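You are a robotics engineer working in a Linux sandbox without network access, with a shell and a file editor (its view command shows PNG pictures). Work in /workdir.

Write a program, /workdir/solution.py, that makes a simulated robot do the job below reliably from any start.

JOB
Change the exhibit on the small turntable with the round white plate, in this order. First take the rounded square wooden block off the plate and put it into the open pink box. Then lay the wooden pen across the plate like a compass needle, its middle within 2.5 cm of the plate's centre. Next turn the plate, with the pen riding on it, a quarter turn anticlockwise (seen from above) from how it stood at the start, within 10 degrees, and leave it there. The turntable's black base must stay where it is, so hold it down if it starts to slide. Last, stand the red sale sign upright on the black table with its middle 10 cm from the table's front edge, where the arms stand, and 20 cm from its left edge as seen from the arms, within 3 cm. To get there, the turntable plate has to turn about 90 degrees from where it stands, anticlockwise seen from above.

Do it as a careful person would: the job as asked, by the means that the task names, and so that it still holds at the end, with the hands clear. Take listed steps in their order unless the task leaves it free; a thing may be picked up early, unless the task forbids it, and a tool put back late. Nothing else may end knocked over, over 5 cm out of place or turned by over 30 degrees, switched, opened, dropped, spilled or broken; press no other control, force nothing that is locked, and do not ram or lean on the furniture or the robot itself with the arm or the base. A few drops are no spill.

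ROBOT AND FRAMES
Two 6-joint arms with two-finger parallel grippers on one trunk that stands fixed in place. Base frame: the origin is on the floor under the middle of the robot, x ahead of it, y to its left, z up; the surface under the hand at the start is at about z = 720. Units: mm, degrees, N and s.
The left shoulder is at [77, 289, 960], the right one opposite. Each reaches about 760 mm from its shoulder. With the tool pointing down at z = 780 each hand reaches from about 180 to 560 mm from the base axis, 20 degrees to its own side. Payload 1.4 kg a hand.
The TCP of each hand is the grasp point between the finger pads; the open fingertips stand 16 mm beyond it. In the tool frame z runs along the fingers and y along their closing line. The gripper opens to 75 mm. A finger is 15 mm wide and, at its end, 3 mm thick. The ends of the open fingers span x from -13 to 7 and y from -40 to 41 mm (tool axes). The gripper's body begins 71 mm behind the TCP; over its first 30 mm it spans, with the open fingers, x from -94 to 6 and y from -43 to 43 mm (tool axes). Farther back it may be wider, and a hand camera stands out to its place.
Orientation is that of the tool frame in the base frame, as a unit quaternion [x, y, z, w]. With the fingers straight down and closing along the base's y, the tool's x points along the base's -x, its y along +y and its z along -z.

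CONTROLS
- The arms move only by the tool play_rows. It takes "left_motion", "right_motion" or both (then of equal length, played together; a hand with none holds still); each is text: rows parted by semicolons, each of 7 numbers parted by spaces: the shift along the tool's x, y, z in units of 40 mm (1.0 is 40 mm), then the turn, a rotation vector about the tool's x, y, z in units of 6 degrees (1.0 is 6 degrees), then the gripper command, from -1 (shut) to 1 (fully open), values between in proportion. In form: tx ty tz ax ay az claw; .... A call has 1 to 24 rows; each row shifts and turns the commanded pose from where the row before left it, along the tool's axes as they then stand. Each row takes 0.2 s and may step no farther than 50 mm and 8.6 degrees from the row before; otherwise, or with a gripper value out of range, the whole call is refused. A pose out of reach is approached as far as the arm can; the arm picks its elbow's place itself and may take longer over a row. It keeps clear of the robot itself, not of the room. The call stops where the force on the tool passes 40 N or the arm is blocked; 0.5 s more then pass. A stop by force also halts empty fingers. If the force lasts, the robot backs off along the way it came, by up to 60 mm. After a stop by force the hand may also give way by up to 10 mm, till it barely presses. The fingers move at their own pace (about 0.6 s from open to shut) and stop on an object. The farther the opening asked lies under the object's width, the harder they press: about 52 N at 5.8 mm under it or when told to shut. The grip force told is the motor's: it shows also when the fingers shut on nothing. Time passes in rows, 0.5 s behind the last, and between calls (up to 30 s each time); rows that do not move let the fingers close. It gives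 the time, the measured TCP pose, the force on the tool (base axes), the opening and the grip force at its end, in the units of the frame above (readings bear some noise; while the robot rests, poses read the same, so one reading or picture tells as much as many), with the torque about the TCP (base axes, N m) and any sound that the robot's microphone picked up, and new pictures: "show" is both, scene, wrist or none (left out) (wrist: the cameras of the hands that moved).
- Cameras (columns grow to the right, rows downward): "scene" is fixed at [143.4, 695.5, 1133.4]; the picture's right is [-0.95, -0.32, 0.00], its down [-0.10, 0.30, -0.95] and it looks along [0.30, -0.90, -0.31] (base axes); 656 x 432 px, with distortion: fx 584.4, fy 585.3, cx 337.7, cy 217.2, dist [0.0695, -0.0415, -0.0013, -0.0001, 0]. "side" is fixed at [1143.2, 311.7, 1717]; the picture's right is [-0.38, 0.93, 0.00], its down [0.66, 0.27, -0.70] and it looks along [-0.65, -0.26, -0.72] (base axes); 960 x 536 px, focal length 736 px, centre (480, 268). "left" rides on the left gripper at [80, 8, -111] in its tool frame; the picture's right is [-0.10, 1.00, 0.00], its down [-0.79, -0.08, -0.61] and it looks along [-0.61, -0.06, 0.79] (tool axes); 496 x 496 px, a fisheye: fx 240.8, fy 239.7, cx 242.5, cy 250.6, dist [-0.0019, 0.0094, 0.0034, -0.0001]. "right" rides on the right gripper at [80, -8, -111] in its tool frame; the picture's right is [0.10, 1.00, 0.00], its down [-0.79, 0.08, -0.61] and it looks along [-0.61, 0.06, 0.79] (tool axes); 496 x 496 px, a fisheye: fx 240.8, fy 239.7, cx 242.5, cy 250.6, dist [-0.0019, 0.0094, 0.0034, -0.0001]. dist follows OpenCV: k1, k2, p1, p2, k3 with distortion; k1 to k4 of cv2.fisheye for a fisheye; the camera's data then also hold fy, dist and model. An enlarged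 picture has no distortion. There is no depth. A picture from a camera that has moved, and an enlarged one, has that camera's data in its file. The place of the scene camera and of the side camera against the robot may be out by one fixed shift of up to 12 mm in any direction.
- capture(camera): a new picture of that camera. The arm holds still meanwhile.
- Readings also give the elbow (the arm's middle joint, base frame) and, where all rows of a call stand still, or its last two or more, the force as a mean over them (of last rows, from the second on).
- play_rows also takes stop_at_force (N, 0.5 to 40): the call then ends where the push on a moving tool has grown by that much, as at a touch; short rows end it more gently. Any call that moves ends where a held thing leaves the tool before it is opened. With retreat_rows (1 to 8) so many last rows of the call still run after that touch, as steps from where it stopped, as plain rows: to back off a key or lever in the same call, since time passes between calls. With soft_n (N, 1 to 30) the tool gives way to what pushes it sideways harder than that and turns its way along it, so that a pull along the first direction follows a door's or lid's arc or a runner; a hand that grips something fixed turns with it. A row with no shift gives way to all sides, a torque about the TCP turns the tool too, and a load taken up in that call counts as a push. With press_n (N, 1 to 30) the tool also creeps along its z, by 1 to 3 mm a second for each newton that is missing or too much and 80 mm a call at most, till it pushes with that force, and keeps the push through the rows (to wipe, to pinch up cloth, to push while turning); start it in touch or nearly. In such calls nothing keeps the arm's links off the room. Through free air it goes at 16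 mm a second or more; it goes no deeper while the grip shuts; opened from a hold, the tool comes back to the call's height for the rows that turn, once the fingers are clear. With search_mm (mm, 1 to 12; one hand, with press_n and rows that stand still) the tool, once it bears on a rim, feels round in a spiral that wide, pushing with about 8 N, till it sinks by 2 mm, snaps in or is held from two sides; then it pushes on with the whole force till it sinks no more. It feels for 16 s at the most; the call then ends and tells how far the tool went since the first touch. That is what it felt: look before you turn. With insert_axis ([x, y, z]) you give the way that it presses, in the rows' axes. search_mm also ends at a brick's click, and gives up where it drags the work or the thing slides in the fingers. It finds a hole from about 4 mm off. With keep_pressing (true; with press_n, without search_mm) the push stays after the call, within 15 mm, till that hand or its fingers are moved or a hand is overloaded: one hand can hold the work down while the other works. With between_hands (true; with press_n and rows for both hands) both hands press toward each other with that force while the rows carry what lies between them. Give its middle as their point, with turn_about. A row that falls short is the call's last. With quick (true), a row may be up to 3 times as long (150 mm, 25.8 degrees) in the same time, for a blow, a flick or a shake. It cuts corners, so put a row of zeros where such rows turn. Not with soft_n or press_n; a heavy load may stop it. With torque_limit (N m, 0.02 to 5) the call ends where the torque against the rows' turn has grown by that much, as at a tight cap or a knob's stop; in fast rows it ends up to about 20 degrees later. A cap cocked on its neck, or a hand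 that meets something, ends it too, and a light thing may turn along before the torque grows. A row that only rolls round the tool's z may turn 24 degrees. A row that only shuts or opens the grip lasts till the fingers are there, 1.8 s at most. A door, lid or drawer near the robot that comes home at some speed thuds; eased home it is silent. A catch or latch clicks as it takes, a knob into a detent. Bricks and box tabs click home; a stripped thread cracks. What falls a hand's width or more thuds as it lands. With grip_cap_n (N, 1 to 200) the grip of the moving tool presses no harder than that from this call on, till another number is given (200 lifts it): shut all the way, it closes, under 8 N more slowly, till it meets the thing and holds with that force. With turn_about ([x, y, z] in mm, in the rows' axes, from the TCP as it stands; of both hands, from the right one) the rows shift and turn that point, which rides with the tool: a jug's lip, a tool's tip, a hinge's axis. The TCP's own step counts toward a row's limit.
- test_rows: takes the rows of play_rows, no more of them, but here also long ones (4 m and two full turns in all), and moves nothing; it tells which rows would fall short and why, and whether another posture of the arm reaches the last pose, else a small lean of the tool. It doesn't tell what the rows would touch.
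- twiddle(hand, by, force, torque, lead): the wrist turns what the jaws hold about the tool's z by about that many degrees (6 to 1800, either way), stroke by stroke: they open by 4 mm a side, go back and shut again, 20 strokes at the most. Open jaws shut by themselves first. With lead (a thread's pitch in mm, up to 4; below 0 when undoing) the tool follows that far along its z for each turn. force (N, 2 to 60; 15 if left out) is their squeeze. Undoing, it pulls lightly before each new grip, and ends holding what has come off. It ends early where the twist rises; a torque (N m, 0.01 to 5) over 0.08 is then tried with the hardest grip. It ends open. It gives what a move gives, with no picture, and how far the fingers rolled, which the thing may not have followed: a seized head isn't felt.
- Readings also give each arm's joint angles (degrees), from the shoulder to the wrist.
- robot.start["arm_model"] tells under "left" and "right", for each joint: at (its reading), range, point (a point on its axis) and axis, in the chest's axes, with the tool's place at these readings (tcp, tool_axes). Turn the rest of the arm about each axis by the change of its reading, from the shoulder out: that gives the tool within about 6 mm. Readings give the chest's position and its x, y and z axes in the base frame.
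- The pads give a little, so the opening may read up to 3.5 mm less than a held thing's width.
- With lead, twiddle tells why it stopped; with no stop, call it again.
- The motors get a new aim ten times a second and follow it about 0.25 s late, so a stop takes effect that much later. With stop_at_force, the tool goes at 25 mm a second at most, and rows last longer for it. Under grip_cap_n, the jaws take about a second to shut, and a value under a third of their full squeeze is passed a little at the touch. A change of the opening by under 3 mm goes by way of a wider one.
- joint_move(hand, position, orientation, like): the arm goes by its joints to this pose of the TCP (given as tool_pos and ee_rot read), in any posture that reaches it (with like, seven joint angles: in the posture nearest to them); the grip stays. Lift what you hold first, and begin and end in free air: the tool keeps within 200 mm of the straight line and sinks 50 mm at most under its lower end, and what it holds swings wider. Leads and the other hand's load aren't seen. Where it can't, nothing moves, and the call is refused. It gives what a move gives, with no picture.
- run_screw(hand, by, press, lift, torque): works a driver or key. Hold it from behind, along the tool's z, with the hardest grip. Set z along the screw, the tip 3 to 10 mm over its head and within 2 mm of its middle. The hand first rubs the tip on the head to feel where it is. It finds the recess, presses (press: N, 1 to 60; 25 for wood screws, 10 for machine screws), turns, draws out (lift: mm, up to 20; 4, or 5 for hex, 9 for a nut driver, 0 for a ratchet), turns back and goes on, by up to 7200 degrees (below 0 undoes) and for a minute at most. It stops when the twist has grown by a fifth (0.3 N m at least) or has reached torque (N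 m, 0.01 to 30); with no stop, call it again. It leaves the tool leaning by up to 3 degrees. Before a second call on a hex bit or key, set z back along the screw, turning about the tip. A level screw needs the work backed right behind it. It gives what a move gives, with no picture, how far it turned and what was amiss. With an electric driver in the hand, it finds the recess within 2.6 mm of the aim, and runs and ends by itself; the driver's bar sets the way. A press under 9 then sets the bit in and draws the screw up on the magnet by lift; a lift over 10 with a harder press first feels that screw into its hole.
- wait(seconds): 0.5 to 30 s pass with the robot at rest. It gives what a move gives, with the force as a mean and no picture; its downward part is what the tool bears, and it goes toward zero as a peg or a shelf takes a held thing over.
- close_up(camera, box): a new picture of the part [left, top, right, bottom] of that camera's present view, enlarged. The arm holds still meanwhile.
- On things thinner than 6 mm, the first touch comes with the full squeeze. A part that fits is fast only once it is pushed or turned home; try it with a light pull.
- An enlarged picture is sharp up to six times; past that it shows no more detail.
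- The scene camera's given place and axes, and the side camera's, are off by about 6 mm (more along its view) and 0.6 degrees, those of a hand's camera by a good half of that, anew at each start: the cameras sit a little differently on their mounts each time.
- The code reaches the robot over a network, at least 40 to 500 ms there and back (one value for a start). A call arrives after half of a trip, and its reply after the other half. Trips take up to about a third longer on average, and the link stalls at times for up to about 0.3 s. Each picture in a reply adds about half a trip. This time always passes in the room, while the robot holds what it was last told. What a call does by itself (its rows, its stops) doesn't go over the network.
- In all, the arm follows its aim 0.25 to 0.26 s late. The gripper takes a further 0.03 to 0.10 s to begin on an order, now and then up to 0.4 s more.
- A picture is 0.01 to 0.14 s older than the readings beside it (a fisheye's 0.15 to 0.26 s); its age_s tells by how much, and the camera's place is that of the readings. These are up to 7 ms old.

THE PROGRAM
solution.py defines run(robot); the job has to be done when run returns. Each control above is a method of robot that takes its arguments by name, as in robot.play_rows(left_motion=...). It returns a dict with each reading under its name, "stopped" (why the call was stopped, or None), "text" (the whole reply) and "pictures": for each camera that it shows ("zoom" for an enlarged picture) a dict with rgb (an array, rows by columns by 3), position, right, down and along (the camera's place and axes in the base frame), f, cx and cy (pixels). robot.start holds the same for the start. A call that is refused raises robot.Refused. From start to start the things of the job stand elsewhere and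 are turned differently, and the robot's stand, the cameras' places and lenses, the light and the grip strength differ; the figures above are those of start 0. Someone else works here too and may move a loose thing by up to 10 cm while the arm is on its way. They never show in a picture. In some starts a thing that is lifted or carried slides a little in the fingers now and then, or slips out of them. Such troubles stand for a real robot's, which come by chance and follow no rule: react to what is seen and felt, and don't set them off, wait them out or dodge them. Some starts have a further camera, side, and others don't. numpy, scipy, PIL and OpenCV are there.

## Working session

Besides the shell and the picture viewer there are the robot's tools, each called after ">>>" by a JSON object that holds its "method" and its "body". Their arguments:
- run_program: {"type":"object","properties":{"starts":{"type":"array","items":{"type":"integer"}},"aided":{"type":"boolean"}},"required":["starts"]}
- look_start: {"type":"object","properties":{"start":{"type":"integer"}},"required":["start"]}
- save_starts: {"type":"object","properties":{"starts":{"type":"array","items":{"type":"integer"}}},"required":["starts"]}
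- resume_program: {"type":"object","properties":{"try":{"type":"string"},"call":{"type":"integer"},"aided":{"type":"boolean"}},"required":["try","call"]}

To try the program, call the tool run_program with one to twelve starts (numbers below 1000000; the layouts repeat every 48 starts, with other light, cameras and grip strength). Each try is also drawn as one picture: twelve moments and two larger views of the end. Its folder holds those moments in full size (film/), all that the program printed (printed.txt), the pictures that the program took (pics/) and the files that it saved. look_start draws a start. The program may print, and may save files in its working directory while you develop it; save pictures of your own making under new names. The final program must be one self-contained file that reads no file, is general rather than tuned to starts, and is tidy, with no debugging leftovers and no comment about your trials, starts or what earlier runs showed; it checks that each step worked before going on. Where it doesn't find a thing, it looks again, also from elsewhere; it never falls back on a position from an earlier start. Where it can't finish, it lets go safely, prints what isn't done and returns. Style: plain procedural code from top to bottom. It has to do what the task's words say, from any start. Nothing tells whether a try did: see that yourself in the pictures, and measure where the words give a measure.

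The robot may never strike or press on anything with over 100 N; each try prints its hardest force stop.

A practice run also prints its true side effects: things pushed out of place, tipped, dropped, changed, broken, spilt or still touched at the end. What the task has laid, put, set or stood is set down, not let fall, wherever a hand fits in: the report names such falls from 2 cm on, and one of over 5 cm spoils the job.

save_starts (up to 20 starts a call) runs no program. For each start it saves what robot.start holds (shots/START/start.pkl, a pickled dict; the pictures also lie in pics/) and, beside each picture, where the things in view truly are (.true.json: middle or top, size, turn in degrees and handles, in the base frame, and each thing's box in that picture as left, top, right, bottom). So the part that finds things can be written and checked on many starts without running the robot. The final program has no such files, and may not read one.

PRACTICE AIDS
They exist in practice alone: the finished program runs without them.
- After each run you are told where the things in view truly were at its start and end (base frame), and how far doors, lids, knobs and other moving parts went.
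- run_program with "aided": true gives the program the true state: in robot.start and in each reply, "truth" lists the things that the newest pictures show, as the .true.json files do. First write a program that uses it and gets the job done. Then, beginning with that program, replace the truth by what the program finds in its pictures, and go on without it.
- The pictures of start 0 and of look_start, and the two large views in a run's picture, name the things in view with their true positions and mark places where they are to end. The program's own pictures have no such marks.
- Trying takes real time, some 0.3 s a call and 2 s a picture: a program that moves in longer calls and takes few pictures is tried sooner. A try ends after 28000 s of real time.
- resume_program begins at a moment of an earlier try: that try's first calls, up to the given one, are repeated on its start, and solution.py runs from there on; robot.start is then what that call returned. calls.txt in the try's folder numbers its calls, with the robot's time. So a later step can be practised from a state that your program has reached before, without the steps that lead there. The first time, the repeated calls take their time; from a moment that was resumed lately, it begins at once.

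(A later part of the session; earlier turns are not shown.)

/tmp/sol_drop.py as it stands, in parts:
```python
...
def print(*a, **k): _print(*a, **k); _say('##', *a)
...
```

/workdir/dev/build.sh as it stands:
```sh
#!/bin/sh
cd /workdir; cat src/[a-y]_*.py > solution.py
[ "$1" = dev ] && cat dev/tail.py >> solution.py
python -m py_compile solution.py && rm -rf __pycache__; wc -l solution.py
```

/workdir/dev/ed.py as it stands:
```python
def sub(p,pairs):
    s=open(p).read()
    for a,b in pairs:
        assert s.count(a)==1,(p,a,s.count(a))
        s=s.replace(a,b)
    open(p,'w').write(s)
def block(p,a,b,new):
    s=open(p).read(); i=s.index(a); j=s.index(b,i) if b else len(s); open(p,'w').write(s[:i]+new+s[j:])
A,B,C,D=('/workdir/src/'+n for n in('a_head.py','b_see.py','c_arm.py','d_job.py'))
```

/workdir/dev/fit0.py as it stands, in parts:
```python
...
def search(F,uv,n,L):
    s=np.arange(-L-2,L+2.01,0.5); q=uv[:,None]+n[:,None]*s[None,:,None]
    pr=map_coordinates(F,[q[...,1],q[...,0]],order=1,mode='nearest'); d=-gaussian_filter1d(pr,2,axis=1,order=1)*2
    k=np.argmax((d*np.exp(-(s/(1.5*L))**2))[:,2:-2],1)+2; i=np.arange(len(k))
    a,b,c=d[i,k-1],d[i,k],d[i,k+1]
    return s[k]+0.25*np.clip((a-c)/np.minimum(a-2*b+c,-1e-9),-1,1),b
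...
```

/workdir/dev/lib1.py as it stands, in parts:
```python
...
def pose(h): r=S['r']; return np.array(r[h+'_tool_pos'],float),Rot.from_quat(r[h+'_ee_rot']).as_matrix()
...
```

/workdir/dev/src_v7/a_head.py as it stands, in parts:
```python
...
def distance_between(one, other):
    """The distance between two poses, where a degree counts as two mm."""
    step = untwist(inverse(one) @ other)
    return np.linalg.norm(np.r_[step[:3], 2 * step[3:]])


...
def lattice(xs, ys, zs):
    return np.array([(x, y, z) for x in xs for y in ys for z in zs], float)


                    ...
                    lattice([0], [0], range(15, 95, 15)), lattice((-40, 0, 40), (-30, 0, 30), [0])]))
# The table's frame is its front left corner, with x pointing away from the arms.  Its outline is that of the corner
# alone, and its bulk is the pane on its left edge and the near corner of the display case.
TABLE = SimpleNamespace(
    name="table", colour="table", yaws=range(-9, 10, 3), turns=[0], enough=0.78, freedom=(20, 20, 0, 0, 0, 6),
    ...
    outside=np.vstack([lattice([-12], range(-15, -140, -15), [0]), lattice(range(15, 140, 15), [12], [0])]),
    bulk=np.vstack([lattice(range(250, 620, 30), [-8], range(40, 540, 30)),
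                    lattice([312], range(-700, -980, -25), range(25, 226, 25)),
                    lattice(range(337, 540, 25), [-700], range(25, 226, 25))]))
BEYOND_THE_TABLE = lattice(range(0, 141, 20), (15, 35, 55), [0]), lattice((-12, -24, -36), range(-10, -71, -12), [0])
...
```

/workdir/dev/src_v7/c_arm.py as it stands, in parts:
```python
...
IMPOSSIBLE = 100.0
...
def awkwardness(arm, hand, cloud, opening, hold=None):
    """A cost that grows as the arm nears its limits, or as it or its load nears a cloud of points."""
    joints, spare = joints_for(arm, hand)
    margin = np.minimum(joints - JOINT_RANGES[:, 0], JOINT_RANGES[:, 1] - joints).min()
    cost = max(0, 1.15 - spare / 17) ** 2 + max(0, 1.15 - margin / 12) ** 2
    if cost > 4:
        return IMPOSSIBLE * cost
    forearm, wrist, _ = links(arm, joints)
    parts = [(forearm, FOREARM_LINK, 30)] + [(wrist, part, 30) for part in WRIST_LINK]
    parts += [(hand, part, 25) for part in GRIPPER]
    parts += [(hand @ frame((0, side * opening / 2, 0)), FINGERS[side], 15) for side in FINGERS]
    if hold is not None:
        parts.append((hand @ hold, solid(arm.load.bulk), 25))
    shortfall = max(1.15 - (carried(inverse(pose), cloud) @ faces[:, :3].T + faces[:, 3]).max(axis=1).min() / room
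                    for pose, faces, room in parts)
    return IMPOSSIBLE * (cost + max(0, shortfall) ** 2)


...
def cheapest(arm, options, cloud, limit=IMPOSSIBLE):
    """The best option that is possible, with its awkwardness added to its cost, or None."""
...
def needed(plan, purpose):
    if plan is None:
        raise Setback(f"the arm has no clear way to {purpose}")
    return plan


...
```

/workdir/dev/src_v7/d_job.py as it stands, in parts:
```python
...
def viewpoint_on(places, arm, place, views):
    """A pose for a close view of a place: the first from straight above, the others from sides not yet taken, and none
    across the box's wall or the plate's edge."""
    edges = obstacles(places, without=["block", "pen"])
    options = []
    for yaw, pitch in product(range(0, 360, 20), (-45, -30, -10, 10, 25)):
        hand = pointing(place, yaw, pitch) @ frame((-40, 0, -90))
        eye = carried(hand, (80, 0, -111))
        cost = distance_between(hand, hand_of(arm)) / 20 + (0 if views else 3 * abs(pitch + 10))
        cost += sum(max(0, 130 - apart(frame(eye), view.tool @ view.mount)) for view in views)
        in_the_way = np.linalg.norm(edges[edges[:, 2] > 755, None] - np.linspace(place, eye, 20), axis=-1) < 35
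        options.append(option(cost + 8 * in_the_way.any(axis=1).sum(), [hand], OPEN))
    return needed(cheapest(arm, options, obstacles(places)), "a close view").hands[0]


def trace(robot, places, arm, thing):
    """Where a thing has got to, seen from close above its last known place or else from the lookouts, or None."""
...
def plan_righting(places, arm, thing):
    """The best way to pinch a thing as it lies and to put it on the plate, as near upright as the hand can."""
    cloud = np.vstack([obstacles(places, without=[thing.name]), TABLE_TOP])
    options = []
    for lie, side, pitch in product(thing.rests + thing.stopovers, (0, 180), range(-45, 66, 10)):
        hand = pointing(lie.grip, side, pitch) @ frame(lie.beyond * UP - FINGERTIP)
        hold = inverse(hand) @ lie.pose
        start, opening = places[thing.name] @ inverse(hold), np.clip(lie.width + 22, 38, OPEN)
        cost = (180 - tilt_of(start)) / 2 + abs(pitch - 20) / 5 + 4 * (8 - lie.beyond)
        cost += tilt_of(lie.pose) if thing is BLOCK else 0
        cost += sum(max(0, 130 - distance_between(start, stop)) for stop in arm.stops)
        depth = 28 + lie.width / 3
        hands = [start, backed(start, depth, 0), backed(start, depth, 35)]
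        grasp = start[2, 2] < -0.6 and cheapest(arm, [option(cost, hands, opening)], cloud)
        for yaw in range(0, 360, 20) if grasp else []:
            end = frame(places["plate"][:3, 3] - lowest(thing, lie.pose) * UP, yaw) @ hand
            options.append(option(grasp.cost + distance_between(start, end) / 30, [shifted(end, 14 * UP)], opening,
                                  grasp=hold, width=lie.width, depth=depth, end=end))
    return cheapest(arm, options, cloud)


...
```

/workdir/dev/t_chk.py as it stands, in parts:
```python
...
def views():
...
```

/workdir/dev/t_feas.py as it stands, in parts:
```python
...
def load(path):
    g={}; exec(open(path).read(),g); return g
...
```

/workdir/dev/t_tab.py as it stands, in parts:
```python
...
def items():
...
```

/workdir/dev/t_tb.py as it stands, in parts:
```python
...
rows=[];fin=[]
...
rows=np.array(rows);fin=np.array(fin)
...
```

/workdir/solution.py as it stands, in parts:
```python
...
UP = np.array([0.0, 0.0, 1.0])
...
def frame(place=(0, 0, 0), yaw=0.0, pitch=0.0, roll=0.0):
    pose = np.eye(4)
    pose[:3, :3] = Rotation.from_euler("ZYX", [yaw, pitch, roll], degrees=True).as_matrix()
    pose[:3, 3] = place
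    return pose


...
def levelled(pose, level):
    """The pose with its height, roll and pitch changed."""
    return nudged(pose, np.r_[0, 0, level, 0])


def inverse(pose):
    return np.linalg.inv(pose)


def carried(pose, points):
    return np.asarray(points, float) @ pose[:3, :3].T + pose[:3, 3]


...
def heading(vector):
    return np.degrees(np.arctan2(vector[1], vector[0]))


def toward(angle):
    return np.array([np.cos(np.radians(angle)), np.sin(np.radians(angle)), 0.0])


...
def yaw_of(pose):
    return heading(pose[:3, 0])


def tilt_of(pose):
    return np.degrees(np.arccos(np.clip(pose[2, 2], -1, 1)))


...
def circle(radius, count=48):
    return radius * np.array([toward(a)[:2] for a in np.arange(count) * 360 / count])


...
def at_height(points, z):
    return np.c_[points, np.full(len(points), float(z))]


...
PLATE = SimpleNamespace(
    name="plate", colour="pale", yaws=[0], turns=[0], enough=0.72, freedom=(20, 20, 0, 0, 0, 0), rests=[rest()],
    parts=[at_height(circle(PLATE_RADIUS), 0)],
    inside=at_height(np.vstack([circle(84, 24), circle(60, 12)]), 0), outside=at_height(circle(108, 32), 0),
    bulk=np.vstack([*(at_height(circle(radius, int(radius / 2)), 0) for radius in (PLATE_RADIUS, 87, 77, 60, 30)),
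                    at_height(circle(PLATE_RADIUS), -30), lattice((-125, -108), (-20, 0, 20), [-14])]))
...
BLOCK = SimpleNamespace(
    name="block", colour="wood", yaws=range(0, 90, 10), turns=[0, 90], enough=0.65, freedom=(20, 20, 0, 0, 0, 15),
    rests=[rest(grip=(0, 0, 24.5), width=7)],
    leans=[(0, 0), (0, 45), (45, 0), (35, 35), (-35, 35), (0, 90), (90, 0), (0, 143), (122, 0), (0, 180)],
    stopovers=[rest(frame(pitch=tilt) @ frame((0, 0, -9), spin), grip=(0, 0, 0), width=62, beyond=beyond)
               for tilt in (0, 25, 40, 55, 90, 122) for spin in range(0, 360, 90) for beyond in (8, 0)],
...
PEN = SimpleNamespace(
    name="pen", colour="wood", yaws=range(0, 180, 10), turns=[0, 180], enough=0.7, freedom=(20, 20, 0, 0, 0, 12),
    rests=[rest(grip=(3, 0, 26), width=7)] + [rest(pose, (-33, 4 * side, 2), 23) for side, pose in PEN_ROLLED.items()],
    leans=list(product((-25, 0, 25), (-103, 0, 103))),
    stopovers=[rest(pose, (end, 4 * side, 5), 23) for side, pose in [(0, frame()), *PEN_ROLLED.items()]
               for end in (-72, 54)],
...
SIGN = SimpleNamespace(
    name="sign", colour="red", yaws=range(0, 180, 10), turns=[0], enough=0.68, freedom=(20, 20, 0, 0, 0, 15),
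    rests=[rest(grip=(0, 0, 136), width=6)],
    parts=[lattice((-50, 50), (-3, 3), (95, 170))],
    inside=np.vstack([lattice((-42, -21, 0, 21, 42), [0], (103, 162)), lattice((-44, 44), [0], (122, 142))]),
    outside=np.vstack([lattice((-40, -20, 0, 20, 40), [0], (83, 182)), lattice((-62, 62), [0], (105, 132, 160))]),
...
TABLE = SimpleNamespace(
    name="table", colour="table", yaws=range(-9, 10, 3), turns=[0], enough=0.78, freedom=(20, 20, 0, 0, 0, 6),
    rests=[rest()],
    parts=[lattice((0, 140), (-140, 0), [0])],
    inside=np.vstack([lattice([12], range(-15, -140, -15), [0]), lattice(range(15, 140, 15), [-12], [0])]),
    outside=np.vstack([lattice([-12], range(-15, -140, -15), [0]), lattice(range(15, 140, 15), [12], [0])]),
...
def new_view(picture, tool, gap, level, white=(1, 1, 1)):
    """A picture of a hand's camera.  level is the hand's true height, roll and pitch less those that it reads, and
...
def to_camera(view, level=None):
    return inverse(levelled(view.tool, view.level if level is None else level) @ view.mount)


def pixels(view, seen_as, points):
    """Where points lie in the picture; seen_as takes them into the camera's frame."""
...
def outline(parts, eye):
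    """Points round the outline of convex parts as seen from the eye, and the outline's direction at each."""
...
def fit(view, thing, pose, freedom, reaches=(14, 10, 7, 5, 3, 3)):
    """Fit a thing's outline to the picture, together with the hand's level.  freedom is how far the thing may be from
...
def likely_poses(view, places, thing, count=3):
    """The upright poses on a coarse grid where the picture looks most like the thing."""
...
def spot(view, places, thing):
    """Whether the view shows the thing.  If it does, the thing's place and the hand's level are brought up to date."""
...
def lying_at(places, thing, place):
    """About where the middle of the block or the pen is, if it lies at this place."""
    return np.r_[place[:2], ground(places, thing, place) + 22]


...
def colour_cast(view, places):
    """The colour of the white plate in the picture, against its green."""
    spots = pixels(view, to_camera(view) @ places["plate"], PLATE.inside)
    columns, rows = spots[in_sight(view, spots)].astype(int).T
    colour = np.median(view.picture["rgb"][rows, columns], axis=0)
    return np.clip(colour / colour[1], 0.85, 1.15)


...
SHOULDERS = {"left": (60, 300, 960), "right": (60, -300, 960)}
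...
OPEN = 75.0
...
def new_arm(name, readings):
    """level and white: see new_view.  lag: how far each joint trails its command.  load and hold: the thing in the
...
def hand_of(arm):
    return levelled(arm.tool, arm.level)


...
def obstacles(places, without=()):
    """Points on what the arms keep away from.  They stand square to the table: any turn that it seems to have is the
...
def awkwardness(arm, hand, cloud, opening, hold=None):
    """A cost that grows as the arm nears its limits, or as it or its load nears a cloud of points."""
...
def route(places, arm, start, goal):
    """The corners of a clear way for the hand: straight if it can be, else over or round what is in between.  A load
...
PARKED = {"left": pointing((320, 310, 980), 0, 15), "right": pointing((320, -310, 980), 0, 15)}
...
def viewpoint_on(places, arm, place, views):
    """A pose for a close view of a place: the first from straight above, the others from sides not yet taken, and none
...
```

```bash
cd /workdir && cat >> dev/t_tb.py <<'E'
print(np.percentile(rows[:,4],[0,1,5,25,50,75,95,99,100]))
print(np.percentile(rows[:,1]-rows[:,3],[0,1,5,25,50,75,95,99,100]))
print(rows[np.abs(rows[:,4])>22])
E
python dev/t_tb.py | tail -8; cat > dev/t_fin.py <<'E'
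exec(open('solution.py').read())
import pickle,sys
np.set_printoptions(precision=1, suppress=True, linewidth=200)
start, log = pickle.load(open('runs/035_start1023/log.pkl','rb'))
ims=[]
for n in 5,150:
    rep=log[n-1][2]; arm=new_arm('left',log[n-2][2])
    v=new_view(rep['pictures']['left'],arm.tool,arm.gap,(-2,0,2)); places={}
    spot(v,places,PLATE); print(v.level,places['plate'][:3,3], np.sqrt(np.diag(v.doubt)))
    im=cv2.resize(rep['pictures']['left']['rgb'],None,fx=6,fy=6,interpolation=cv2.INTER_CUBIC)
    sp=pixels(v,to_camera(v)@places['plate'],PLATE.parts[0])
    for x,y in sp: cv2.circle(im,(int(6*x+2.5),int(6*y+2.5)),2,(255,0,0),-1)
    c=(sp.mean(0)*6).astype(int); ims.append(np.pad(im,((400,400),(400,400),(0,0)))[c[1]:c[1]+800,c[0]+50:c[0]+750])
cv2.imwrite('dev/o.png',np.hstack(ims)[...,::-1])
E
python dev/t_fin.py
```

```text
035_start1031 [-2.3  2.4 -2.   1.  -7.1 -1.3  3.9  1.1]
205 [-1.5 -4.8 -0.   5.4 -7.6  0.6 -2.6  0.7  0.4] [ 9.1 24.6 10.8  5.5 19.   2.3  2.3  1.3  1.9]
185 [-0.4 -1.8  2.5  0.1 -3.  -0.4  1.   0.4] [2.2 3.6 8.2 9.3 3.4 4.  1.4 2.2]
[-195.4  -14.7  -10.5   -7.5   -6.    -4.4   -1.6    1.1   34.8]
[-258.3  -30.6  -24.6  -14.5   -7.3   -2.     9.5   11.6   12.5]
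[[ -75.6  -10.7   15.4    6.4   34.8    3.     1.8   -0.1    0.2]
 [   9.7 -235.5    9.4   11.8 -194.7    1.    -1.2    0.2   -0.5]
 [ -18.5 -251.7  -11.5    6.6 -195.4    3.    -2.2    0.7    4.4]]
[-0.1 -0.   2.5] [438.6 -46.3 762. ] [4.3 0.6 0.7]
[1.  0.6 2.6] [437.6 -50.6 762. ] [3.9 0.6 0.8]
```

View /workdir/dev/o.png

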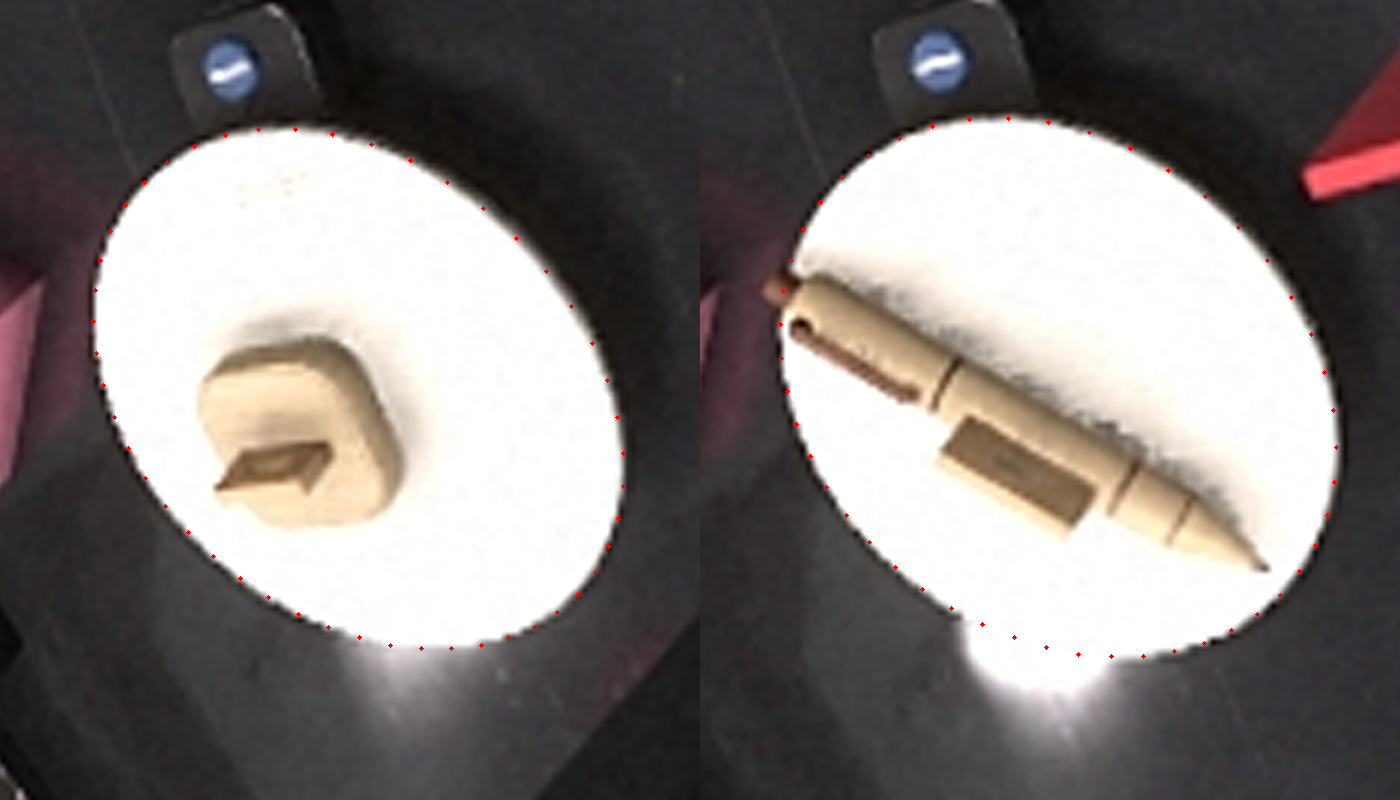

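```bash
cd /workdir && grep -l -E "table q.* at \[ ?[0-9.]+ +1[0-9][0-9]\.[0-9]* " runs/*/trace.txt; grep -H -E "table q.* at \[1[0-7][0-9]\." runs/*/trace.txt; ls runs/*/log.pkl | wc -l; df -h . | tail -1; nproc
```

```text
runs/016_start46/trace.txt
runs/013_start5/trace.txt:    table q0.83 at [134.4 359.3 720. ] yaw 3 tilt 0
209
/dev/vda        252G   15G   67G  19% /
2
```

```bash
cd /workdir && cat > dev/t_fin2.py <<'E'
import glob,re,pickle,numpy as np
def vec(s): return np.array([float(x) for x in s.replace(',',' ').split()])
out=[]
for f in sorted(glob.glob('runs/*/trace.txt')):
    txt=open(f).read(); log=None; prev=None
    for blk in re.split(r'\n(?=\d+ LOOK)',txt):
        head=blk.split('\n')[0]
        p=re.search(r'plate q(\S+) .*TRUE \[(.*?)\]',blk); t=re.search(r'table q(\S+) at \[(.*?)\] yaw (\S+)',blk)
        s=re.search(r'sign q(\S+) at \[(.*?)\].*TRUE \[(.*?)\]',blk); l=re.search(r'level \[(.*?)\]',blk)
        if p and t and s and 'stand_the' in head:
            try: log=log or pickle.load(open(f[:-9]+'log.pkl','rb'))[1]
            except Exception as e: break
            n=int(head.split()[0]); rep=log[n-1][2]
            if log[n-1][0]!='capture' or 'left' not in rep['pictures']: continue
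            out.append(dict(name=f[5:-10],pic=rep['pictures']['left'],rd={k:v for k,v in log[n-2][2].items() if k!='pictures'},level=prev,plate=vec(p[2]),sign=vec(s[3])))
        if l: prev=vec(l[1])
print(len(out)); pickle.dump(out,open('dev/fin.pkl','wb'))
E
python dev/t_fin2.py
```

```text
185
```

```bash
cd /workdir && cat > dev/t_fin3.py <<'E'
exec(open('solution.py').read())
import pickle,sys
np.set_printoptions(precision=1, suppress=True, linewidth=200)
data=pickle.load(open('dev/fin.pkl','rb'))
res={}
for d in data:
    arm=new_arm('left',d['rd']); Tt=d['plate']+[-220,420,0]; Tt[2]=720
    for name,order,R in (('pts',(PLATE,TABLE,SIGN),95.5),('pst',(PLATE,SIGN,TABLE),95.5),('pts R96.4',(PLATE,TABLE,SIGN),96.4),('pst R96.4',(PLATE,SIGN,TABLE),96.4),('st',(SIGN,TABLE),95.5)):
        PLATE.parts=[at_height(circle(R),0)]
        v=new_view(d['pic'],arm.tool,arm.gap,d['level'])
        places={'plate':frame((*d['plate'][:2],762)),'table':frame(Tt),'sign':frame((*d['sign'][:2],720),90)}
        ok=[spot(v,places,t) for t in order]
        if all(ok):
            e=(inverse(places['table'])@places['sign'])[:2,3]-(d['sign']-Tt)[:2]
            res.setdefault(name,[]).append(e)
for k,e in res.items():
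    e=np.array(e); n=np.sort(np.linalg.norm(e,axis=1)); print(k,len(e),e.mean(0),e.std(0),n[-6:])
E
time python dev/t_fin3.py
```

```text
pts 185 [-0.4 -1.5] [1.9 3.3] [ 9.1  9.7 10.  13.  13.8 14.4]
pst 185 [-0.7 -2.3] [2.6 1.7] [10.2 10.2 11.1 11.6 12.3 13.9]
pts R96.4 185 [-0.3 -1.5] [1.9 3.4] [ 9.1  9.1  9.3 13.4 14.  14.6]
pst R96.4 185 [-0.8 -1.8] [2.6 1.7] [10.3 10.4 11.4 11.8 12.5 14.1]
st 182 [ 0.5 -1.7] [8.3 3. ] [19.8 31.2 42.5 44.2 51.1 56.1]
real	1m11.835s
user	1m10.263s
sys	0m0.578s
```

```bash
cd /workdir && cat > dev/t_fin3.py <<'E'
exec(open('solution.py').read())
import pickle,sys
np.set_printoptions(precision=1, suppress=True, linewidth=200)
data=pickle.load(open('dev/fin.pkl','rb'))
res={}
P,T,S=PLATE,TABLE,SIGN
for d in data:
    arm=new_arm('left',d['rd']); Tt=d['plate']+[-220,420,0]; Tt[2]=720
    for name,order in (('pts',(P,T,S)),('pst',(P,S,T)),('ptst',(P,T,S,T)),('psts',(P,S,T,S))):
        v=new_view(d['pic'],arm.tool,arm.gap,d['level'])
        places={'plate':frame((*d['plate'][:2],762)),'table':frame(Tt),'sign':frame((*d['sign'][:2],720),90)}
        lv=[]
        for t in order: spot(v,places,t); lv.append(v.level)
        e=(inverse(places['table'])@places['sign'])[:2,3]-(d['sign']-Tt)[:2]
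        res.setdefault(name,[]).append(e)
        if np.linalg.norm(e)>9: print(d['name'],name,e,*lv,'yaw %.1f'%yaw_of(places['table']))
for k,e in res.items():
    e=np.array(e); n=np.sort(np.linalg.norm(e,axis=1)); print(k,len(e),e.mean(0),e.std(0),n[-6:])
E
time python dev/t_fin3.py
```

```text
012_start26 pst [ 8.1 -4.3] [ 2.4  0.6 -0.9] [4.3 0.4 1.3] [4.2 0.4 1.2] yaw 1.4
012_start33 pts [ -0.6 -10. ] [ 8.3  0.6 -0.5] [ 7.8  0.5 -0.6] [ 5.3  0.2 -0.5] yaw 2.5
013_start11 pts [  4.4 -13.7] [ 9.7  4.6 -0.4] [ 9.   4.4 -0.5] [ 3.8  4.  -1.3] yaw 0.7
013_start12 pst [12.2  1.1] [-3.5  0.6 -1.5] [-1.1  0.2  2. ] [-1.3  0.2  2. ] yaw -1.7
013_start12 ptst [12.5  1.7] [-3.5  0.6 -1.5] [-3.3  0.6 -1.3] [-1.6  0.1  2.1] [-1.7  0.1  2. ] yaw -1.8
013_start12 psts [10.1  0.5] [-3.5  0.6 -1.5] [-1.1  0.2  2. ] [-1.3  0.2  2. ] [-2.4 -0.1  3. ] yaw -1.7
013_start12 pst [13.5 -3.3] [ 1.3  1.2 -1.4] [4.4 1.  1.8] [3.9 0.9 1.7] yaw -1.2
013_start12 ptst [13.4 -3. ] [ 1.3  1.2 -1.4] [ 1.2  1.1 -1.3] [3.1 0.8 1.9] [2.9 0.8 1.8] yaw -1.3
013_start12 psts [11.6 -3.8] [ 1.3  1.2 -1.4] [4.4 1.  1.8] [3.9 0.9 1.7] [3.  0.7 2.7] yaw -1.2
013_start2 pst [11.  -3.7] [1.7 1.2 3. ] [2.4 0.7 5.5] [2.2 0.7 5.4] yaw 0.4
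013_start2 ptst [10.6 -3.1] [1.7 1.2 3. ] [1.7 1.3 2.9] [1.8 0.7 5.5] [1.6 0.6 5.4] yaw 0.4
013_start2 psts [10.  -4.3] [1.7 1.2 3. ] [2.4 0.7 5.5] [2.2 0.7 5.4] [0.8 0.4 5.9] yaw 0.4
013_start5 pst [10.1 -1.8] [ 2.6  0.1 -0. ] [ 3.8 -0.4  2.6] [ 3.7 -0.5  2.5] yaw 2.1
013_start5 ptst [ 9.8 -1.4] [ 2.6  0.1 -0. ] [ 2.7  0.1 -0. ] [ 3.4 -0.4  2.6] [ 3.2 -0.5  2.5] yaw 2.1
013_start5 psts [ 8.9 -2.3] [ 2.6  0.1 -0. ] [ 3.8 -0.4  2.6] [ 3.7 -0.5  2.5] [ 2.3 -0.7  3.1] yaw 2.1
013_start7 pst [10.  -1.9] [0.9 0.1 1.4] [ 2.4 -0.3  4. ] [ 2.3 -0.3  4. ] yaw 0.1
013_start7 ptst [ 9.9 -1.5] [0.9 0.1 1.4] [1.2 0.1 1.4] [ 1.9 -0.3  4.1] [ 1.7 -0.3  4. ] yaw 0.1
013_start7 psts [ 8.8 -2.3] [0.9 0.1 1.4] [ 2.4 -0.3  4. ] [ 2.3 -0.3  4. ] [ 0.9 -0.5  4.6] yaw 0.1
013_start8 pst [ 9.6 -5.5] [-1.8 -0.2 -0.6] [-0.9 -0.7  1.7] [-1.2 -0.7  1.6] yaw 2.6
013_start8 ptst [ 9.4 -5.2] [-1.8 -0.2 -0.6] [-1.9 -0.2 -0.7] [-1.5 -0.7  1.7] [-1.7 -0.8  1.6] yaw 2.6
013_start8 psts [ 8.8 -6. ] [-1.8 -0.2 -0.6] [-0.9 -0.7  1.7] [-1.2 -0.7  1.6] [-2.7 -1.   2.1] yaw 2.6
014_start15 pts [-7.1 11.9] [-12.   -1.    2.5] [-10.9  -0.9   2.7] [-5.1 -0.3  3. ] yaw -0.2
019_start78 pts [ 2.2 -8.8] [ 2.6  0.8 -2.5] [ 2.3  0.8 -2.6] [-0.4  0.4 -2.9] yaw 2.8
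020_start92 pts [ 2.3 -9.4] [ 4.9  1.8 -3.3] [ 4.7  1.8 -3.4] [ 3.5  1.8 -3.8] yaw 5.4
020_start99 pts [ 2.9 -8.7] [ 0.1  0.7 -0.6] [-0.6  0.6 -0.6] [-4.2  0.3 -1.2] yaw 0.6
035_start1023 pts [-6.9 11. ] [-9.3 -0.5  1.9] [-8.1 -0.4  2.1] [0.3 0.2 2.8] yaw 0.3
pts 185 [-0.4 -1.5] [1.9 3.3] [ 9.1  9.7 10.  13.  13.8 14.4]
pst 185 [-0.7 -2.3] [2.6 1.7] [10.2 10.2 11.1 11.6 12.3 13.9]
ptst 185 [-0.7 -2.2] [2.5 1.7] [ 9.9 10.  10.8 11.1 12.6 13.7]
psts 185 [-0.4 -2.4] [2.2 1.8] [ 9.1  9.2 10.1 10.6 10.9 12.2]
real	1m0.663s
user	0m59.747s
sys	0m0.477s
```

```bash
cd /workdir && cat > dev/t_sp.py <<'E'
exec(open('solution.py').read())
import pickle,sys
np.set_printoptions(precision=1, suppress=True, linewidth=200)
start, log = pickle.load(open('runs/035_start1029/log.pkl','rb'))
ims=[]
for n in 38,41,43:
    rep=log[n-1][2]; arm=new_arm('left',log[n-2][2])
    v=new_view(rep['pictures']['left'],arm.tool,arm.gap,(0,3,2.5)); places={}
    spot(v,places,PLATE); v2=new_view(rep['pictures']['left'],arm.tool,arm.gap,v.level,colour_cast(v,places)); spot(v2,places,PLATE); v=v2
    fs=[fit(v,PEN,frame((521+dx,335+dy,720),5+t)@r.pose,PEN.freedom) for t in (0,180) for r in PEN.rests for dx in(-10,10) for dy in (-10,0,10)]
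    f=max(fs,key=lambda f:f.quality); print(n,f.quality,f.pose[:3,3],yaw_of(f.pose),tilt_of(f.pose), [p[:3,3] for p in likely_poses(v,places,PEN)])
    im=cv2.resize(rep['pictures']['left']['rgb'],None,fx=4,fy=4,interpolation=cv2.INTER_CUBIC)
    w=cv2.resize((np.clip(v.colours['wood'],0,1)*255*(0.5+0.5*v.free)+40*(1-v.free)).clip(0,255).astype(np.uint8),None,fx=4,fy=4)
    sa=to_camera(v,f.level)@f.pose
    sp=pixels(v,sa,outline(PEN.parts,inverse(sa)[:3,3])[0])
    for x,y in sp: cv2.circle(im,(int(4*x+1.5),int(4*y+1.5)),1,(255,0,0),-1)
    c=(sp.mean(0)*4).astype(int)
    ims.append(np.vstack([np.pad(i,((250,250),(250,250),(0,0)))[c[1]:c[1]+500,c[0]:c[0]+500] for i in (im,np.dstack([w]*3))]))
cv2.imwrite('dev/o.png',np.hstack(ims)[...,::-1])
E
python dev/t_sp.py; grep -h -A3 "LOOK stand_the_sign>locate" runs/0[12][4-9]*/trace.txt runs/02*/trace.txt | grep -c "table.*NOT"; grep -h -A3 "LOOK box_the_block>locate" runs/0[12][4-9]*/trace.txt runs/02*/trace.txt | grep -c "box.*NOT"
```

```text
38 0.5911098209500739 [534.5 343.4 720. ] 3.891435604243583 0.0 [array([512., 333., 720.]), array([477., 326., 720.]), array([435., 340., 720.])]
41 0.39811017688267825 [527.6 331.  720. ] 2.828310750962793 0.0 [array([ 435., -339.,  720.]), array([ 379., -381.,  720.]), array([ 477., -353.,  720.])]
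43 0.9317104023487095 [539.9 347.5 732.9] 3.5488551262615444 103.00000004280906 [array([519., 326., 720.]), array([554., 333., 720.]), array([477., 333., 720.])]
0
0
```

View /workdir/dev/o.png

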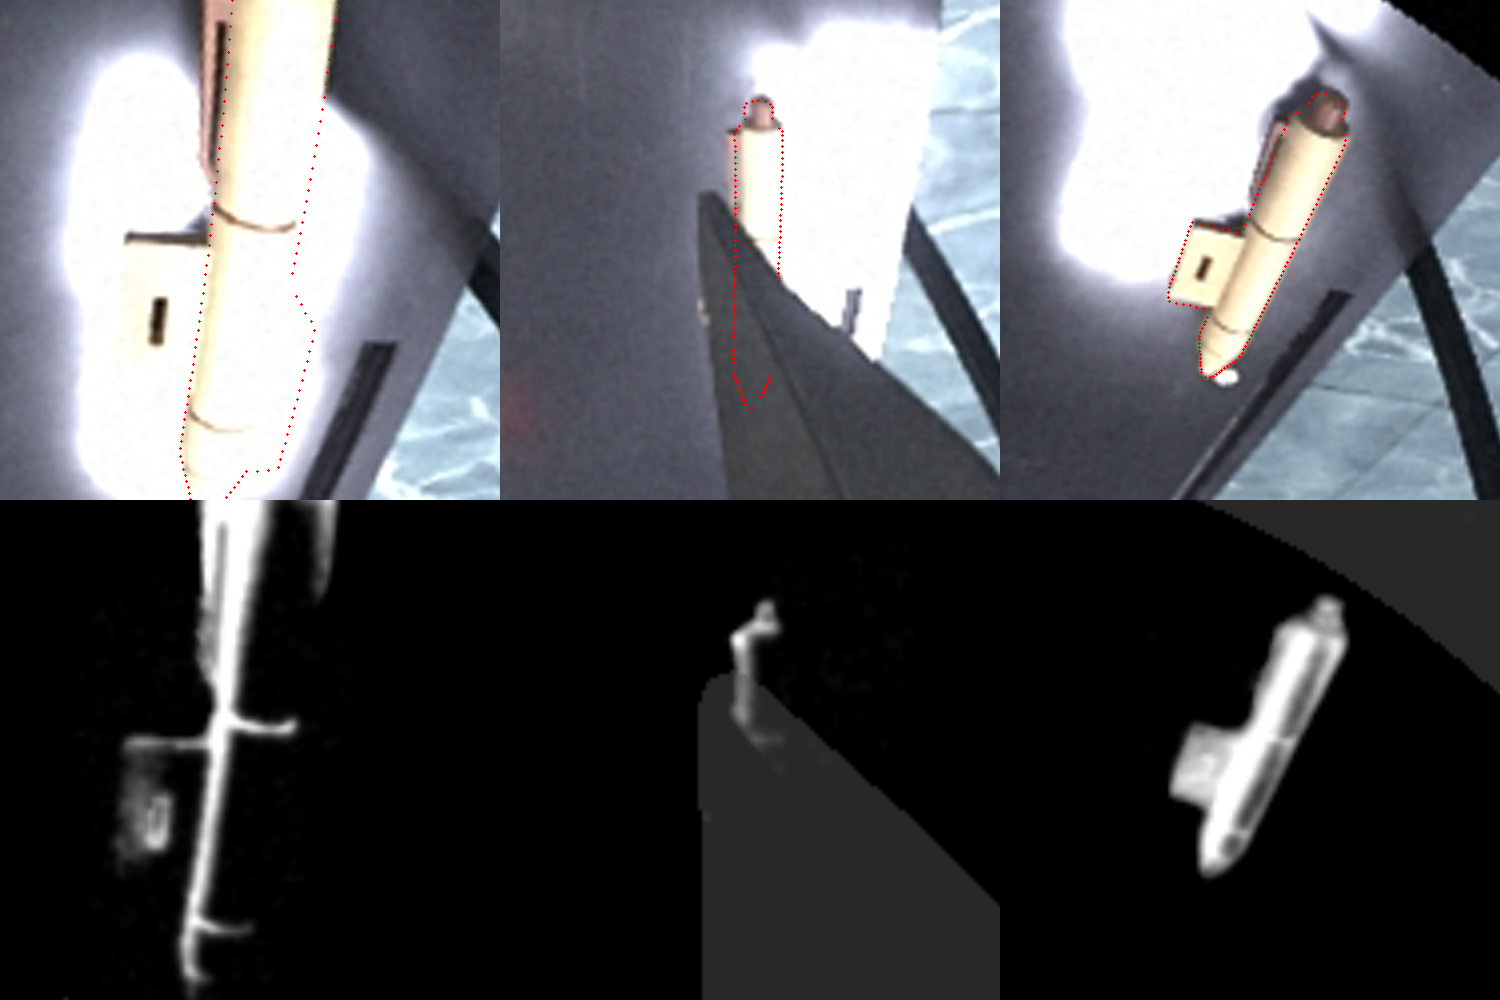

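```bash
cd /workdir && cat runs/034_start1026/printed.txt; tail -n +28 runs/034_start1026/calls.txt | cut -c1-170 | head -40; cat > dev/t_rt.py <<'E'
exec(open('solution.py').read())
import pickle,time
np.set_printoptions(precision=1, suppress=True, linewidth=200)
start, log = pickle.load(open('runs/035_start1026/log.pkl','rb'))
arms={n:new_arm(n,start) for n in SHOULDERS}
arm=arms['left']; arm.tool=levelled(PARKED['left'],-arm.level); arm.gap=75
places={'plate':frame((430,-100,762)),'table':frame((210,312,720),0),'sign':frame((700,-50,720),85)}
places['pen']=frame((478,244,720),26)@PEN.rests[1].pose
h=viewpoint_on(places,arm,np.array([478,244,742]),[])
print(h[:3,3],heading(np.cross(h[:3, 1], UP)),awkwardness(arm,h,obstacles(places),OPEN))
print(len(route(places,arm,hand_of(arm),h)))
E
python dev/t_rt.py 2>&1 | tail -4; grep -m4 -E "table|sign" runs/035_start1026/trace.txt
```

```text
setback: the fingers missed the pen
setback: the left arm has no clear way
setback: the left arm has no clear way
setback: the left arm has no clear way
setback: the left arm has no clear way
setback: the left arm has no clear way
not done: lay the pen, turn the plate, stand the sign, check the exhibit
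28 46.7 s play_rows
29 47.8 s play_rows
30 48.9 s play_rows
31 50.6 s play_rows
32 52.3 s play_rows
33 54.4 s play_rows
34 54.6 s capture
35 56.6 s play_rows
36 56.9 s capture
37 62.8 s play_rows
38 63.0 s capture
39 65.0 s play_rows
40 66.5 s play_rows
41 68.2 s play_rows
42 69.7 s play_rows
43 71.8 s play_rows
44 74.7 s play_rows
45 76.2 s play_rows
46 81.0 s play_rows
47 81.2 s capture
48 83.1 s play_rows
49 83.2 s capture
50 86.4 s play_rows
51 86.5 s capture
52 89.2 s play_rows
53 91.3 s play_rows
54 97.1 s play_rows
55 98.2 s play_rows
56 99.5 s play_rows
57 104.3 s play_rows
58 104.5 s capture
59 106.4 s play_rows
60 106.6 s capture
61 109.8 s play_rows
62 110.0 s capture
63 112.7 s play_rows
64 114.8 s play_rows
65 120.5 s play_rows
66 121.6 s play_rows
67 122.9 s play_rows
[487.6 189.8 823.7] -80.00000000000003 6.208076656098684
2
    table q0.89 at [215.7 329.9 720. ] yaw -1 tilt 0
    sign q0.00 NOT FOUND  TRUE [638.0, 51.0, 805.0] yaw -90.0 tilt 0 
    sign q0.97 at [643.7  52.3 720. ] yaw 90 tilt 0  TRUE [638.0, 51.0, 805.0] yaw -90.0 tilt 0 
111 LOOK stand_the_sign>transfer>find>locate
```

```bash
cd /workdir && cat dev/tail_drop.py; cat dev/t_feas.py; cat dev/res.py | head -40
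```

```text
_play, _advance, _D = play, advance, {}
def advance(robot, places, arm, goal, leg):
    if arm.load and arm.load.name == DROP and 'done' not in _D and 'at' not in _D:
        _u = np.random.default_rng().uniform(*SPAN); _D['at'] = _u * apart(goal, hand_of(arm)) if _u > 0 else max(apart(goal, hand_of(arm)) + _u, -20); _D['from'] = arm.tool.copy()
    _advance(robot, places, arm, goal, leg)
def play(robot, arm, steps, openings):
    if 'at' in _D and 'done' not in _D:
        p = arm.tool
        for k, s in enumerate(steps):
            p = p @ twist(s)
            if apart(p, _D['from']) > _D['at'] + 25:
                _D['done'] = 1; n = min(len(steps), k + 3); rows = list(steps[:n]); op = [0] * k + [16] * (n - k)
                try: _play(robot, arm, rows, op)
                except Setback: pass
                _play(robot, arm, np.zeros((3, 6)), [0] * 3)
                t = [t for t in _LOG[-1][2].get('truth', []) if _NAMES.get(t['name']) == DROP and 'centre' in t]
                print('DROPPED at', round(_D['at']), t and (t[0]['centre'], t[0]['yaw'], t[0]['tilt']))
                raise Setback('dropped')
    _play(robot, arm, steps, openings)
def _skip(*a, **k): pass
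for _n in SKIP: globals()[_n] = _skip
import json,glob,sys,pickle
from multiprocessing import Pool
def load(path):
    g={}; exec(open(path).read(),g); return g
NEW,OLD=load('solution.py'),load('dev/final_v1.py')
import numpy as np
def one(s):
    d={}
    for f in glob.glob('shots/%d/pics/*.true.json'%s):
        t=json.load(open(f)); t=t if isinstance(t,list) else t.get('things',t)
        d.update({o['name']:o for o in t if isinstance(o,dict)})
    def c(n):
        o=d[n]; k=[k for k in ('centre','middle','top') if k in o][0]; return np.array(o[k],float), o.get('yaw',o.get('turn',0))
    start=pickle.load(open('shots/%d/start.pkl'%s,'rb')); out=[]
    rng=np.random.default_rng(s)
    for k in range(3):
      for G in OLD,NEW:
        fr=G['frame']; p=c('turntable plate')[0]; j=np.random.default_rng(s*10+k).normal(0,8 if k else 0,(4,2))
        places={'plate':fr((*p[:2],762)),'table':fr((p[0]-220+j[0,0],p[1]+420+j[0,1],720)),'box':fr((*(c('gift box')[0][:2]+j[1]),720),c('gift box')[1]),
          'block':fr((*c('wooden soap bar')[0][:2],762),90),'pen':fr((*(c('wooden pen')[0][:2]+j[2]),720),0),'sign':fr((*(c('sale sign')[0][:2]+j[3]),720),90)}
        arms={n:G['new_arm'](n,start) for n in('left','right')}
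        r=[]
        for th,a in ('BLOCK','right'),('PEN','left'),('SIGN','left'):
            pl=G['plan_grasp'](places,arms[a],G[th]); r.append(pl and round(pl.cost))
            if th=='BLOCK': places.pop('block')
        out.append(r)
    return s,out
if __name__=='__main__':
    with Pool(4) as P:
        for s,o in P.imap(one,range(48)):
            diff=any((a is None)!=(b is None) or (a is not None and abs(a-b)>8) for k in (0,2,4) for a,b in zip(o[k],o[k+1]))
            if diff or any(None in r for r in o): print(s,o,flush=True)
# end results from the logs of aided runs
import pickle,glob,sys,os,numpy as np
for d in sorted(sum((glob.glob('/workdir/runs/'+p+'_*') for p in sys.argv[1:]),[])):
    st,L=pickle.load(open(d+'/log.pkl','rb')); T={}
    for r in [st]+[c[2] for c in L]:
        for t in r.get('truth',[]):
            if 'centre' in t: T[t['name']]=t
    pc=np.array([t for t in st['truth'] if t['name']=='turntable plate'][0]['centre'][:2])
    f=lambda n,o:np.linalg.norm(np.array(T[n]['centre'][:2])-o)
    print(d[14:],'block z%.0f'%T['wooden soap bar']['centre'][2],'pen %.0f t%s'%(f('wooden pen',pc),T['wooden pen']['tilt']),'plate',T['turntable plate']['now'],'sign %.0f z%.0f'%(f('sale sign',pc+[-120,220]),T['sale sign']['centre'][2]))
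```

```bash
cd /workdir && cat > dev/t_mc.py <<'E'
import json,glob,sys,pickle,time
from multiprocessing import Pool
exec(open('solution.py').read())
np.set_printoptions(precision=0, suppress=True, linewidth=200)
def layout(s):
    d={}
    for f in glob.glob('shots/%d/pics/*.true.json'%s):
        t=json.load(open(f)); t=t if isinstance(t,list) else t.get('things',t)
        d.update({o['name']:o for o in t if isinstance(o,dict)})
    def c(n):
        o=d[n]; k=[k for k in ('centre','middle','top') if k in o][0]; return np.array(o[k],float), o.get('yaw',o.get('turn',0))
    p=c('turntable plate')[0]
    return {'plate':frame((*p[:2],762)),'table':frame((p[0]-220,p[1]+413,720)),'box':frame((*c('gift box')[0][:2],720),c('gift box')[1]),
          'pen':frame((*c('wooden pen')[0][:2],720),0),'sign':frame((*c('sale sign')[0][:2],720),90)}
def one(s):
    rng=np.random.default_rng(s); places=layout(s%48); start=pickle.load(open('shots/%d/start.pkl'%(s%48),'rb'))
    name='left' if s<96 else 'right'; arm=new_arm(name,start); arm.level=np.zeros(3); arm.tool=PARKED[name]
    if name=='left':
        places['pen']=frame(places['pen'][:3,3]+rng.uniform(50,100)*toward(rng.uniform(20,160)),rng.normal(0,20))@PEN.rests[1].pose; th=PEN
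    else:
        u=rng.uniform(); places['block']=frame((*(u*places['plate'][:2,3]+(1-u)*places['box'][:2,3]+rng.normal(0,30,2)),720)); th=BLOCK
    place=lying_at(places,th,places[th.name][:3,3]); views=[]; out=[]
    mount=frame((80,0,-111)); t0=time.time()
    for k in range(4):
        try:
            h=viewpoint_on(places,arm,place,views); a=awkwardness(arm,h,obstacles(places),OPEN)
            c=route(places,arm,hand_of(arm),h)
        except Setback as e: out.append('FAIL '+str(e)); break
        beyond=carried(inverse(places['table']),carried(h,(-44,0,-80)))[1]>0
        out.append('y%.0f a%.0f n%d%s'%(heading(np.cross(h[:3,1],UP)),a,len(c),' BEYOND' if beyond else '')); arm.tool=h; views.append(SimpleNamespace(tool=h,mount=mount))
    else:
        try: route(places,arm,hand_of(arm),PARKED[name])
        except Setback: out.append('FAIL park')
    return s,(place-places['table'][:3,3])[:2],out,time.time()-t0
if __name__=='__main__':
    with Pool(2) as P:
        R=P.map(one,list(range(0,48))+list(range(96,144,2)))
    for r in R:
        if any('FAIL' in o or 'BEYOND' in o for o in r[2]): print(*r)
    print('max time',max(r[3] for r in R),'max awk',np.percentile([float(o.split()[1][1:]) for r in R for o in r[2] if o[0]=='y'],[50,90,100]))
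E
time python dev/t_mc.py
```

```text
1 [155. -68.] ['y-20 a0 n2', 'y20 a0 n2', 'y80 a0 n1', 'y80 a0 n2 BEYOND'] 1.3539669513702393
6 [161. -92.] ['y0 a0 n2', 'y0 a0 n1', 'y80 a0 n1', 'y100 a1 n2 BEYOND'] 1.252485990524292
7 [181. -83.] ['y-60 a0 n1', 'y-20 a0 n1', 'y60 a0 n2', 'y100 a0 n2 BEYOND'] 1.3587942123413086
11 [270. -72.] ['y-100 a3 n2', 'y-100 a0 n1', 'FAIL the left arm has no clear way'] 2.690248966217041
18 [234. -69.] ['y-100 a0 n2', 'y-120 a0 n1', 'FAIL the left arm has no clear way'] 2.4862632751464844
20 [141. -34.] ['y-40 a0 n2', 'y-40 a0 n2', 'y40 a0 n1', 'y80 a4 n2 BEYOND'] 1.2479963302612305
21 [242. -70.] ['y-100 a0 n2', 'y-120 a0 n1', 'y140 a7 n8 BEYOND', 'FAIL the left arm has no clear way'] 2.023811101913452
22 [245. -66.] ['y-100 a5 n2', 'y-120 a0 n1', 'FAIL the left arm has no clear way'] 2.4281959533691406
27 [157. -63.] ['y-20 a0 n2', 'y0 a0 n2', 'y80 a0 n2', 'y80 a0 n2 BEYOND'] 1.4852626323699951
37 [206. -80.] ['y-80 a0 n1', 'y-120 a0 n1', 'y-20 a3 n1', 'y100 a0 n2 BEYOND'] 1.4165937900543213
47 [161. -15.] ['y-60 a0 n2', 'y-100 a0 n1', 'y0 a2 n2', 'y80 a1 n2 BEYOND'] 2.061410427093506
max time 3.3262295722961426 max awk [ 0.  1. 59.]
real	0m47.718s
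user	1m31.127s
sys	0m0.245s
```

```bash
cd /workdir && cat > /tmp/e.py <<'E'
exec(open('dev/ed.py').read())
sub(A,[("""# The table's frame is its front left corner, with x pointing away from the arms.  Its outline is that of the corner
# alone, and its bulk is the pane on its left edge and the near corner of the display case.
""","""# The table's frame is its front left corner, with x pointing away from the arms.  Its outline is that of the corner
# alone.  Its bulk is the pane on its left edge, the way round behind that pane, and the display case's near corner.
"""),
("""    bulk=np.vstack([lattice(range(250, 620, 30), [-8], range(40, 540, 30)),
""","""    bulk=np.vstack([lattice(range(250, 620, 30), [-8], range(40, 540, 30)),
                    lattice([250], range(22, 200, 30), range(40, 540, 30)),
""")])
sub(C,[('''    """A cost that grows as the arm nears its limits, or as it or its load nears a cloud of points."""''',
'''    """A cost that grows as the arm nears its limits or a pose where it was stopped, or as it or its load nears a cloud
    of points."""'''),
("""        return IMPOSSIBLE * cost
    forearm""","""        return IMPOSSIBLE * cost
    cost += max([0] + [0.9 - distance_between(hand, stop) / 130 for stop in arm.stops])
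    forearm""")])
sub(D,[("""        cost += sum(max(0, 130 - distance_between(start, stop)) for stop in arm.stops)
""",""),
("""    return needed(cheapest(arm, options, obstacles(places)), "a close view").hands[0]""",
"""    return needed(cheapest(arm, options, obstacles(places), IMPOSSIBLE / 4), "a close view").hands[0]""")])
E
python /tmp/e.py; dev/build.sh; sed -i 's/list(range(0,48))+list(range(96,144,2))/list(range(0,144))/' dev/t_mc.py; time python dev/t_mc.py
```

```text
1352 solution.py
1 [155. -68.] ['y-20 a0 n2', 'y20 a0 n2', 'y80 a0 n1', 'y100 a0 n2 BEYOND'] 1.2552130222320557
6 [161. -92.] ['y0 a0 n2', 'y0 a0 n1', 'y80 a0 n1', 'y100 a3 n2 BEYOND'] 1.2592239379882812
7 [181. -83.] ['y-60 a0 n1', 'y-20 a0 n1', 'y60 a0 n2', 'y120 a0 n2 BEYOND'] 1.2373874187469482
18 [234. -69.] ['y-100 a0 n2', 'y-120 a0 n1', 'FAIL the left arm has no clear way'] 2.6387107372283936
21 [242. -70.] ['y-100 a0 n2', 'y-120 a0 n1', 'y140 a7 n8 BEYOND', 'FAIL the left arm has no clear way'] 2.1291768550872803
22 [245. -66.] ['y-100 a5 n2', 'y-120 a0 n1', 'FAIL the left arm has no clear way'] 2.6019842624664307
27 [157. -63.] ['y-20 a0 n2', 'y0 a0 n2', 'y80 a0 n2', 'y100 a0 n2 BEYOND'] 1.3500096797943115
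37 [206. -80.] ['y-80 a0 n1', 'y-120 a0 n1', 'y-20 a3 n1', 'y120 a0 n2 BEYOND'] 1.3814148902893066
47 [161. -15.] ['y-60 a0 n2', 'y-100 a0 n1', 'FAIL the left arm has no clear way'] 2.725825786590576
49 [207. -35.] ['y-60 a6 n1', 'y-100 a0 n1', 'FAIL the left arm has no clear way'] 2.48065185546875
55 [177. -72.] ['y-40 a0 n2', 'y40 a0 n2', 'y120 a0 n2 BEYOND', 'y100 a14 n2'] 1.5724453926086426
59 [210. -75.] ['y-40 a0 n2', 'y-120 a1 n1', 'FAIL the left arm has no clear way'] 2.145597457885742
66 [232. -43.] ['y-100 a0 n2', 'FAIL the left arm has no clear way'] 2.474492311477661
69 [239. -80.] ['y-80 a0 n1', 'y-120 a4 n1', 'FAIL the left arm has no clear way'] 1.9316134452819824
70 [152. -57.] ['y-20 a0 n2', 'y0 a0 n2', 'y80 a0 n1', 'y100 a0 n2 BEYOND'] 1.2860820293426514
81 [153. -86.] ['y-20 a0 n2', 'y-20 a0 n1', 'y60 a0 n1', 'y100 a0 n2 BEYOND'] 1.157691478729248
max time 2.725825786590576 max awk [ 0.  0. 25.]
real	1m29.253s
user	2m53.846s
sys	0m0.315s
```

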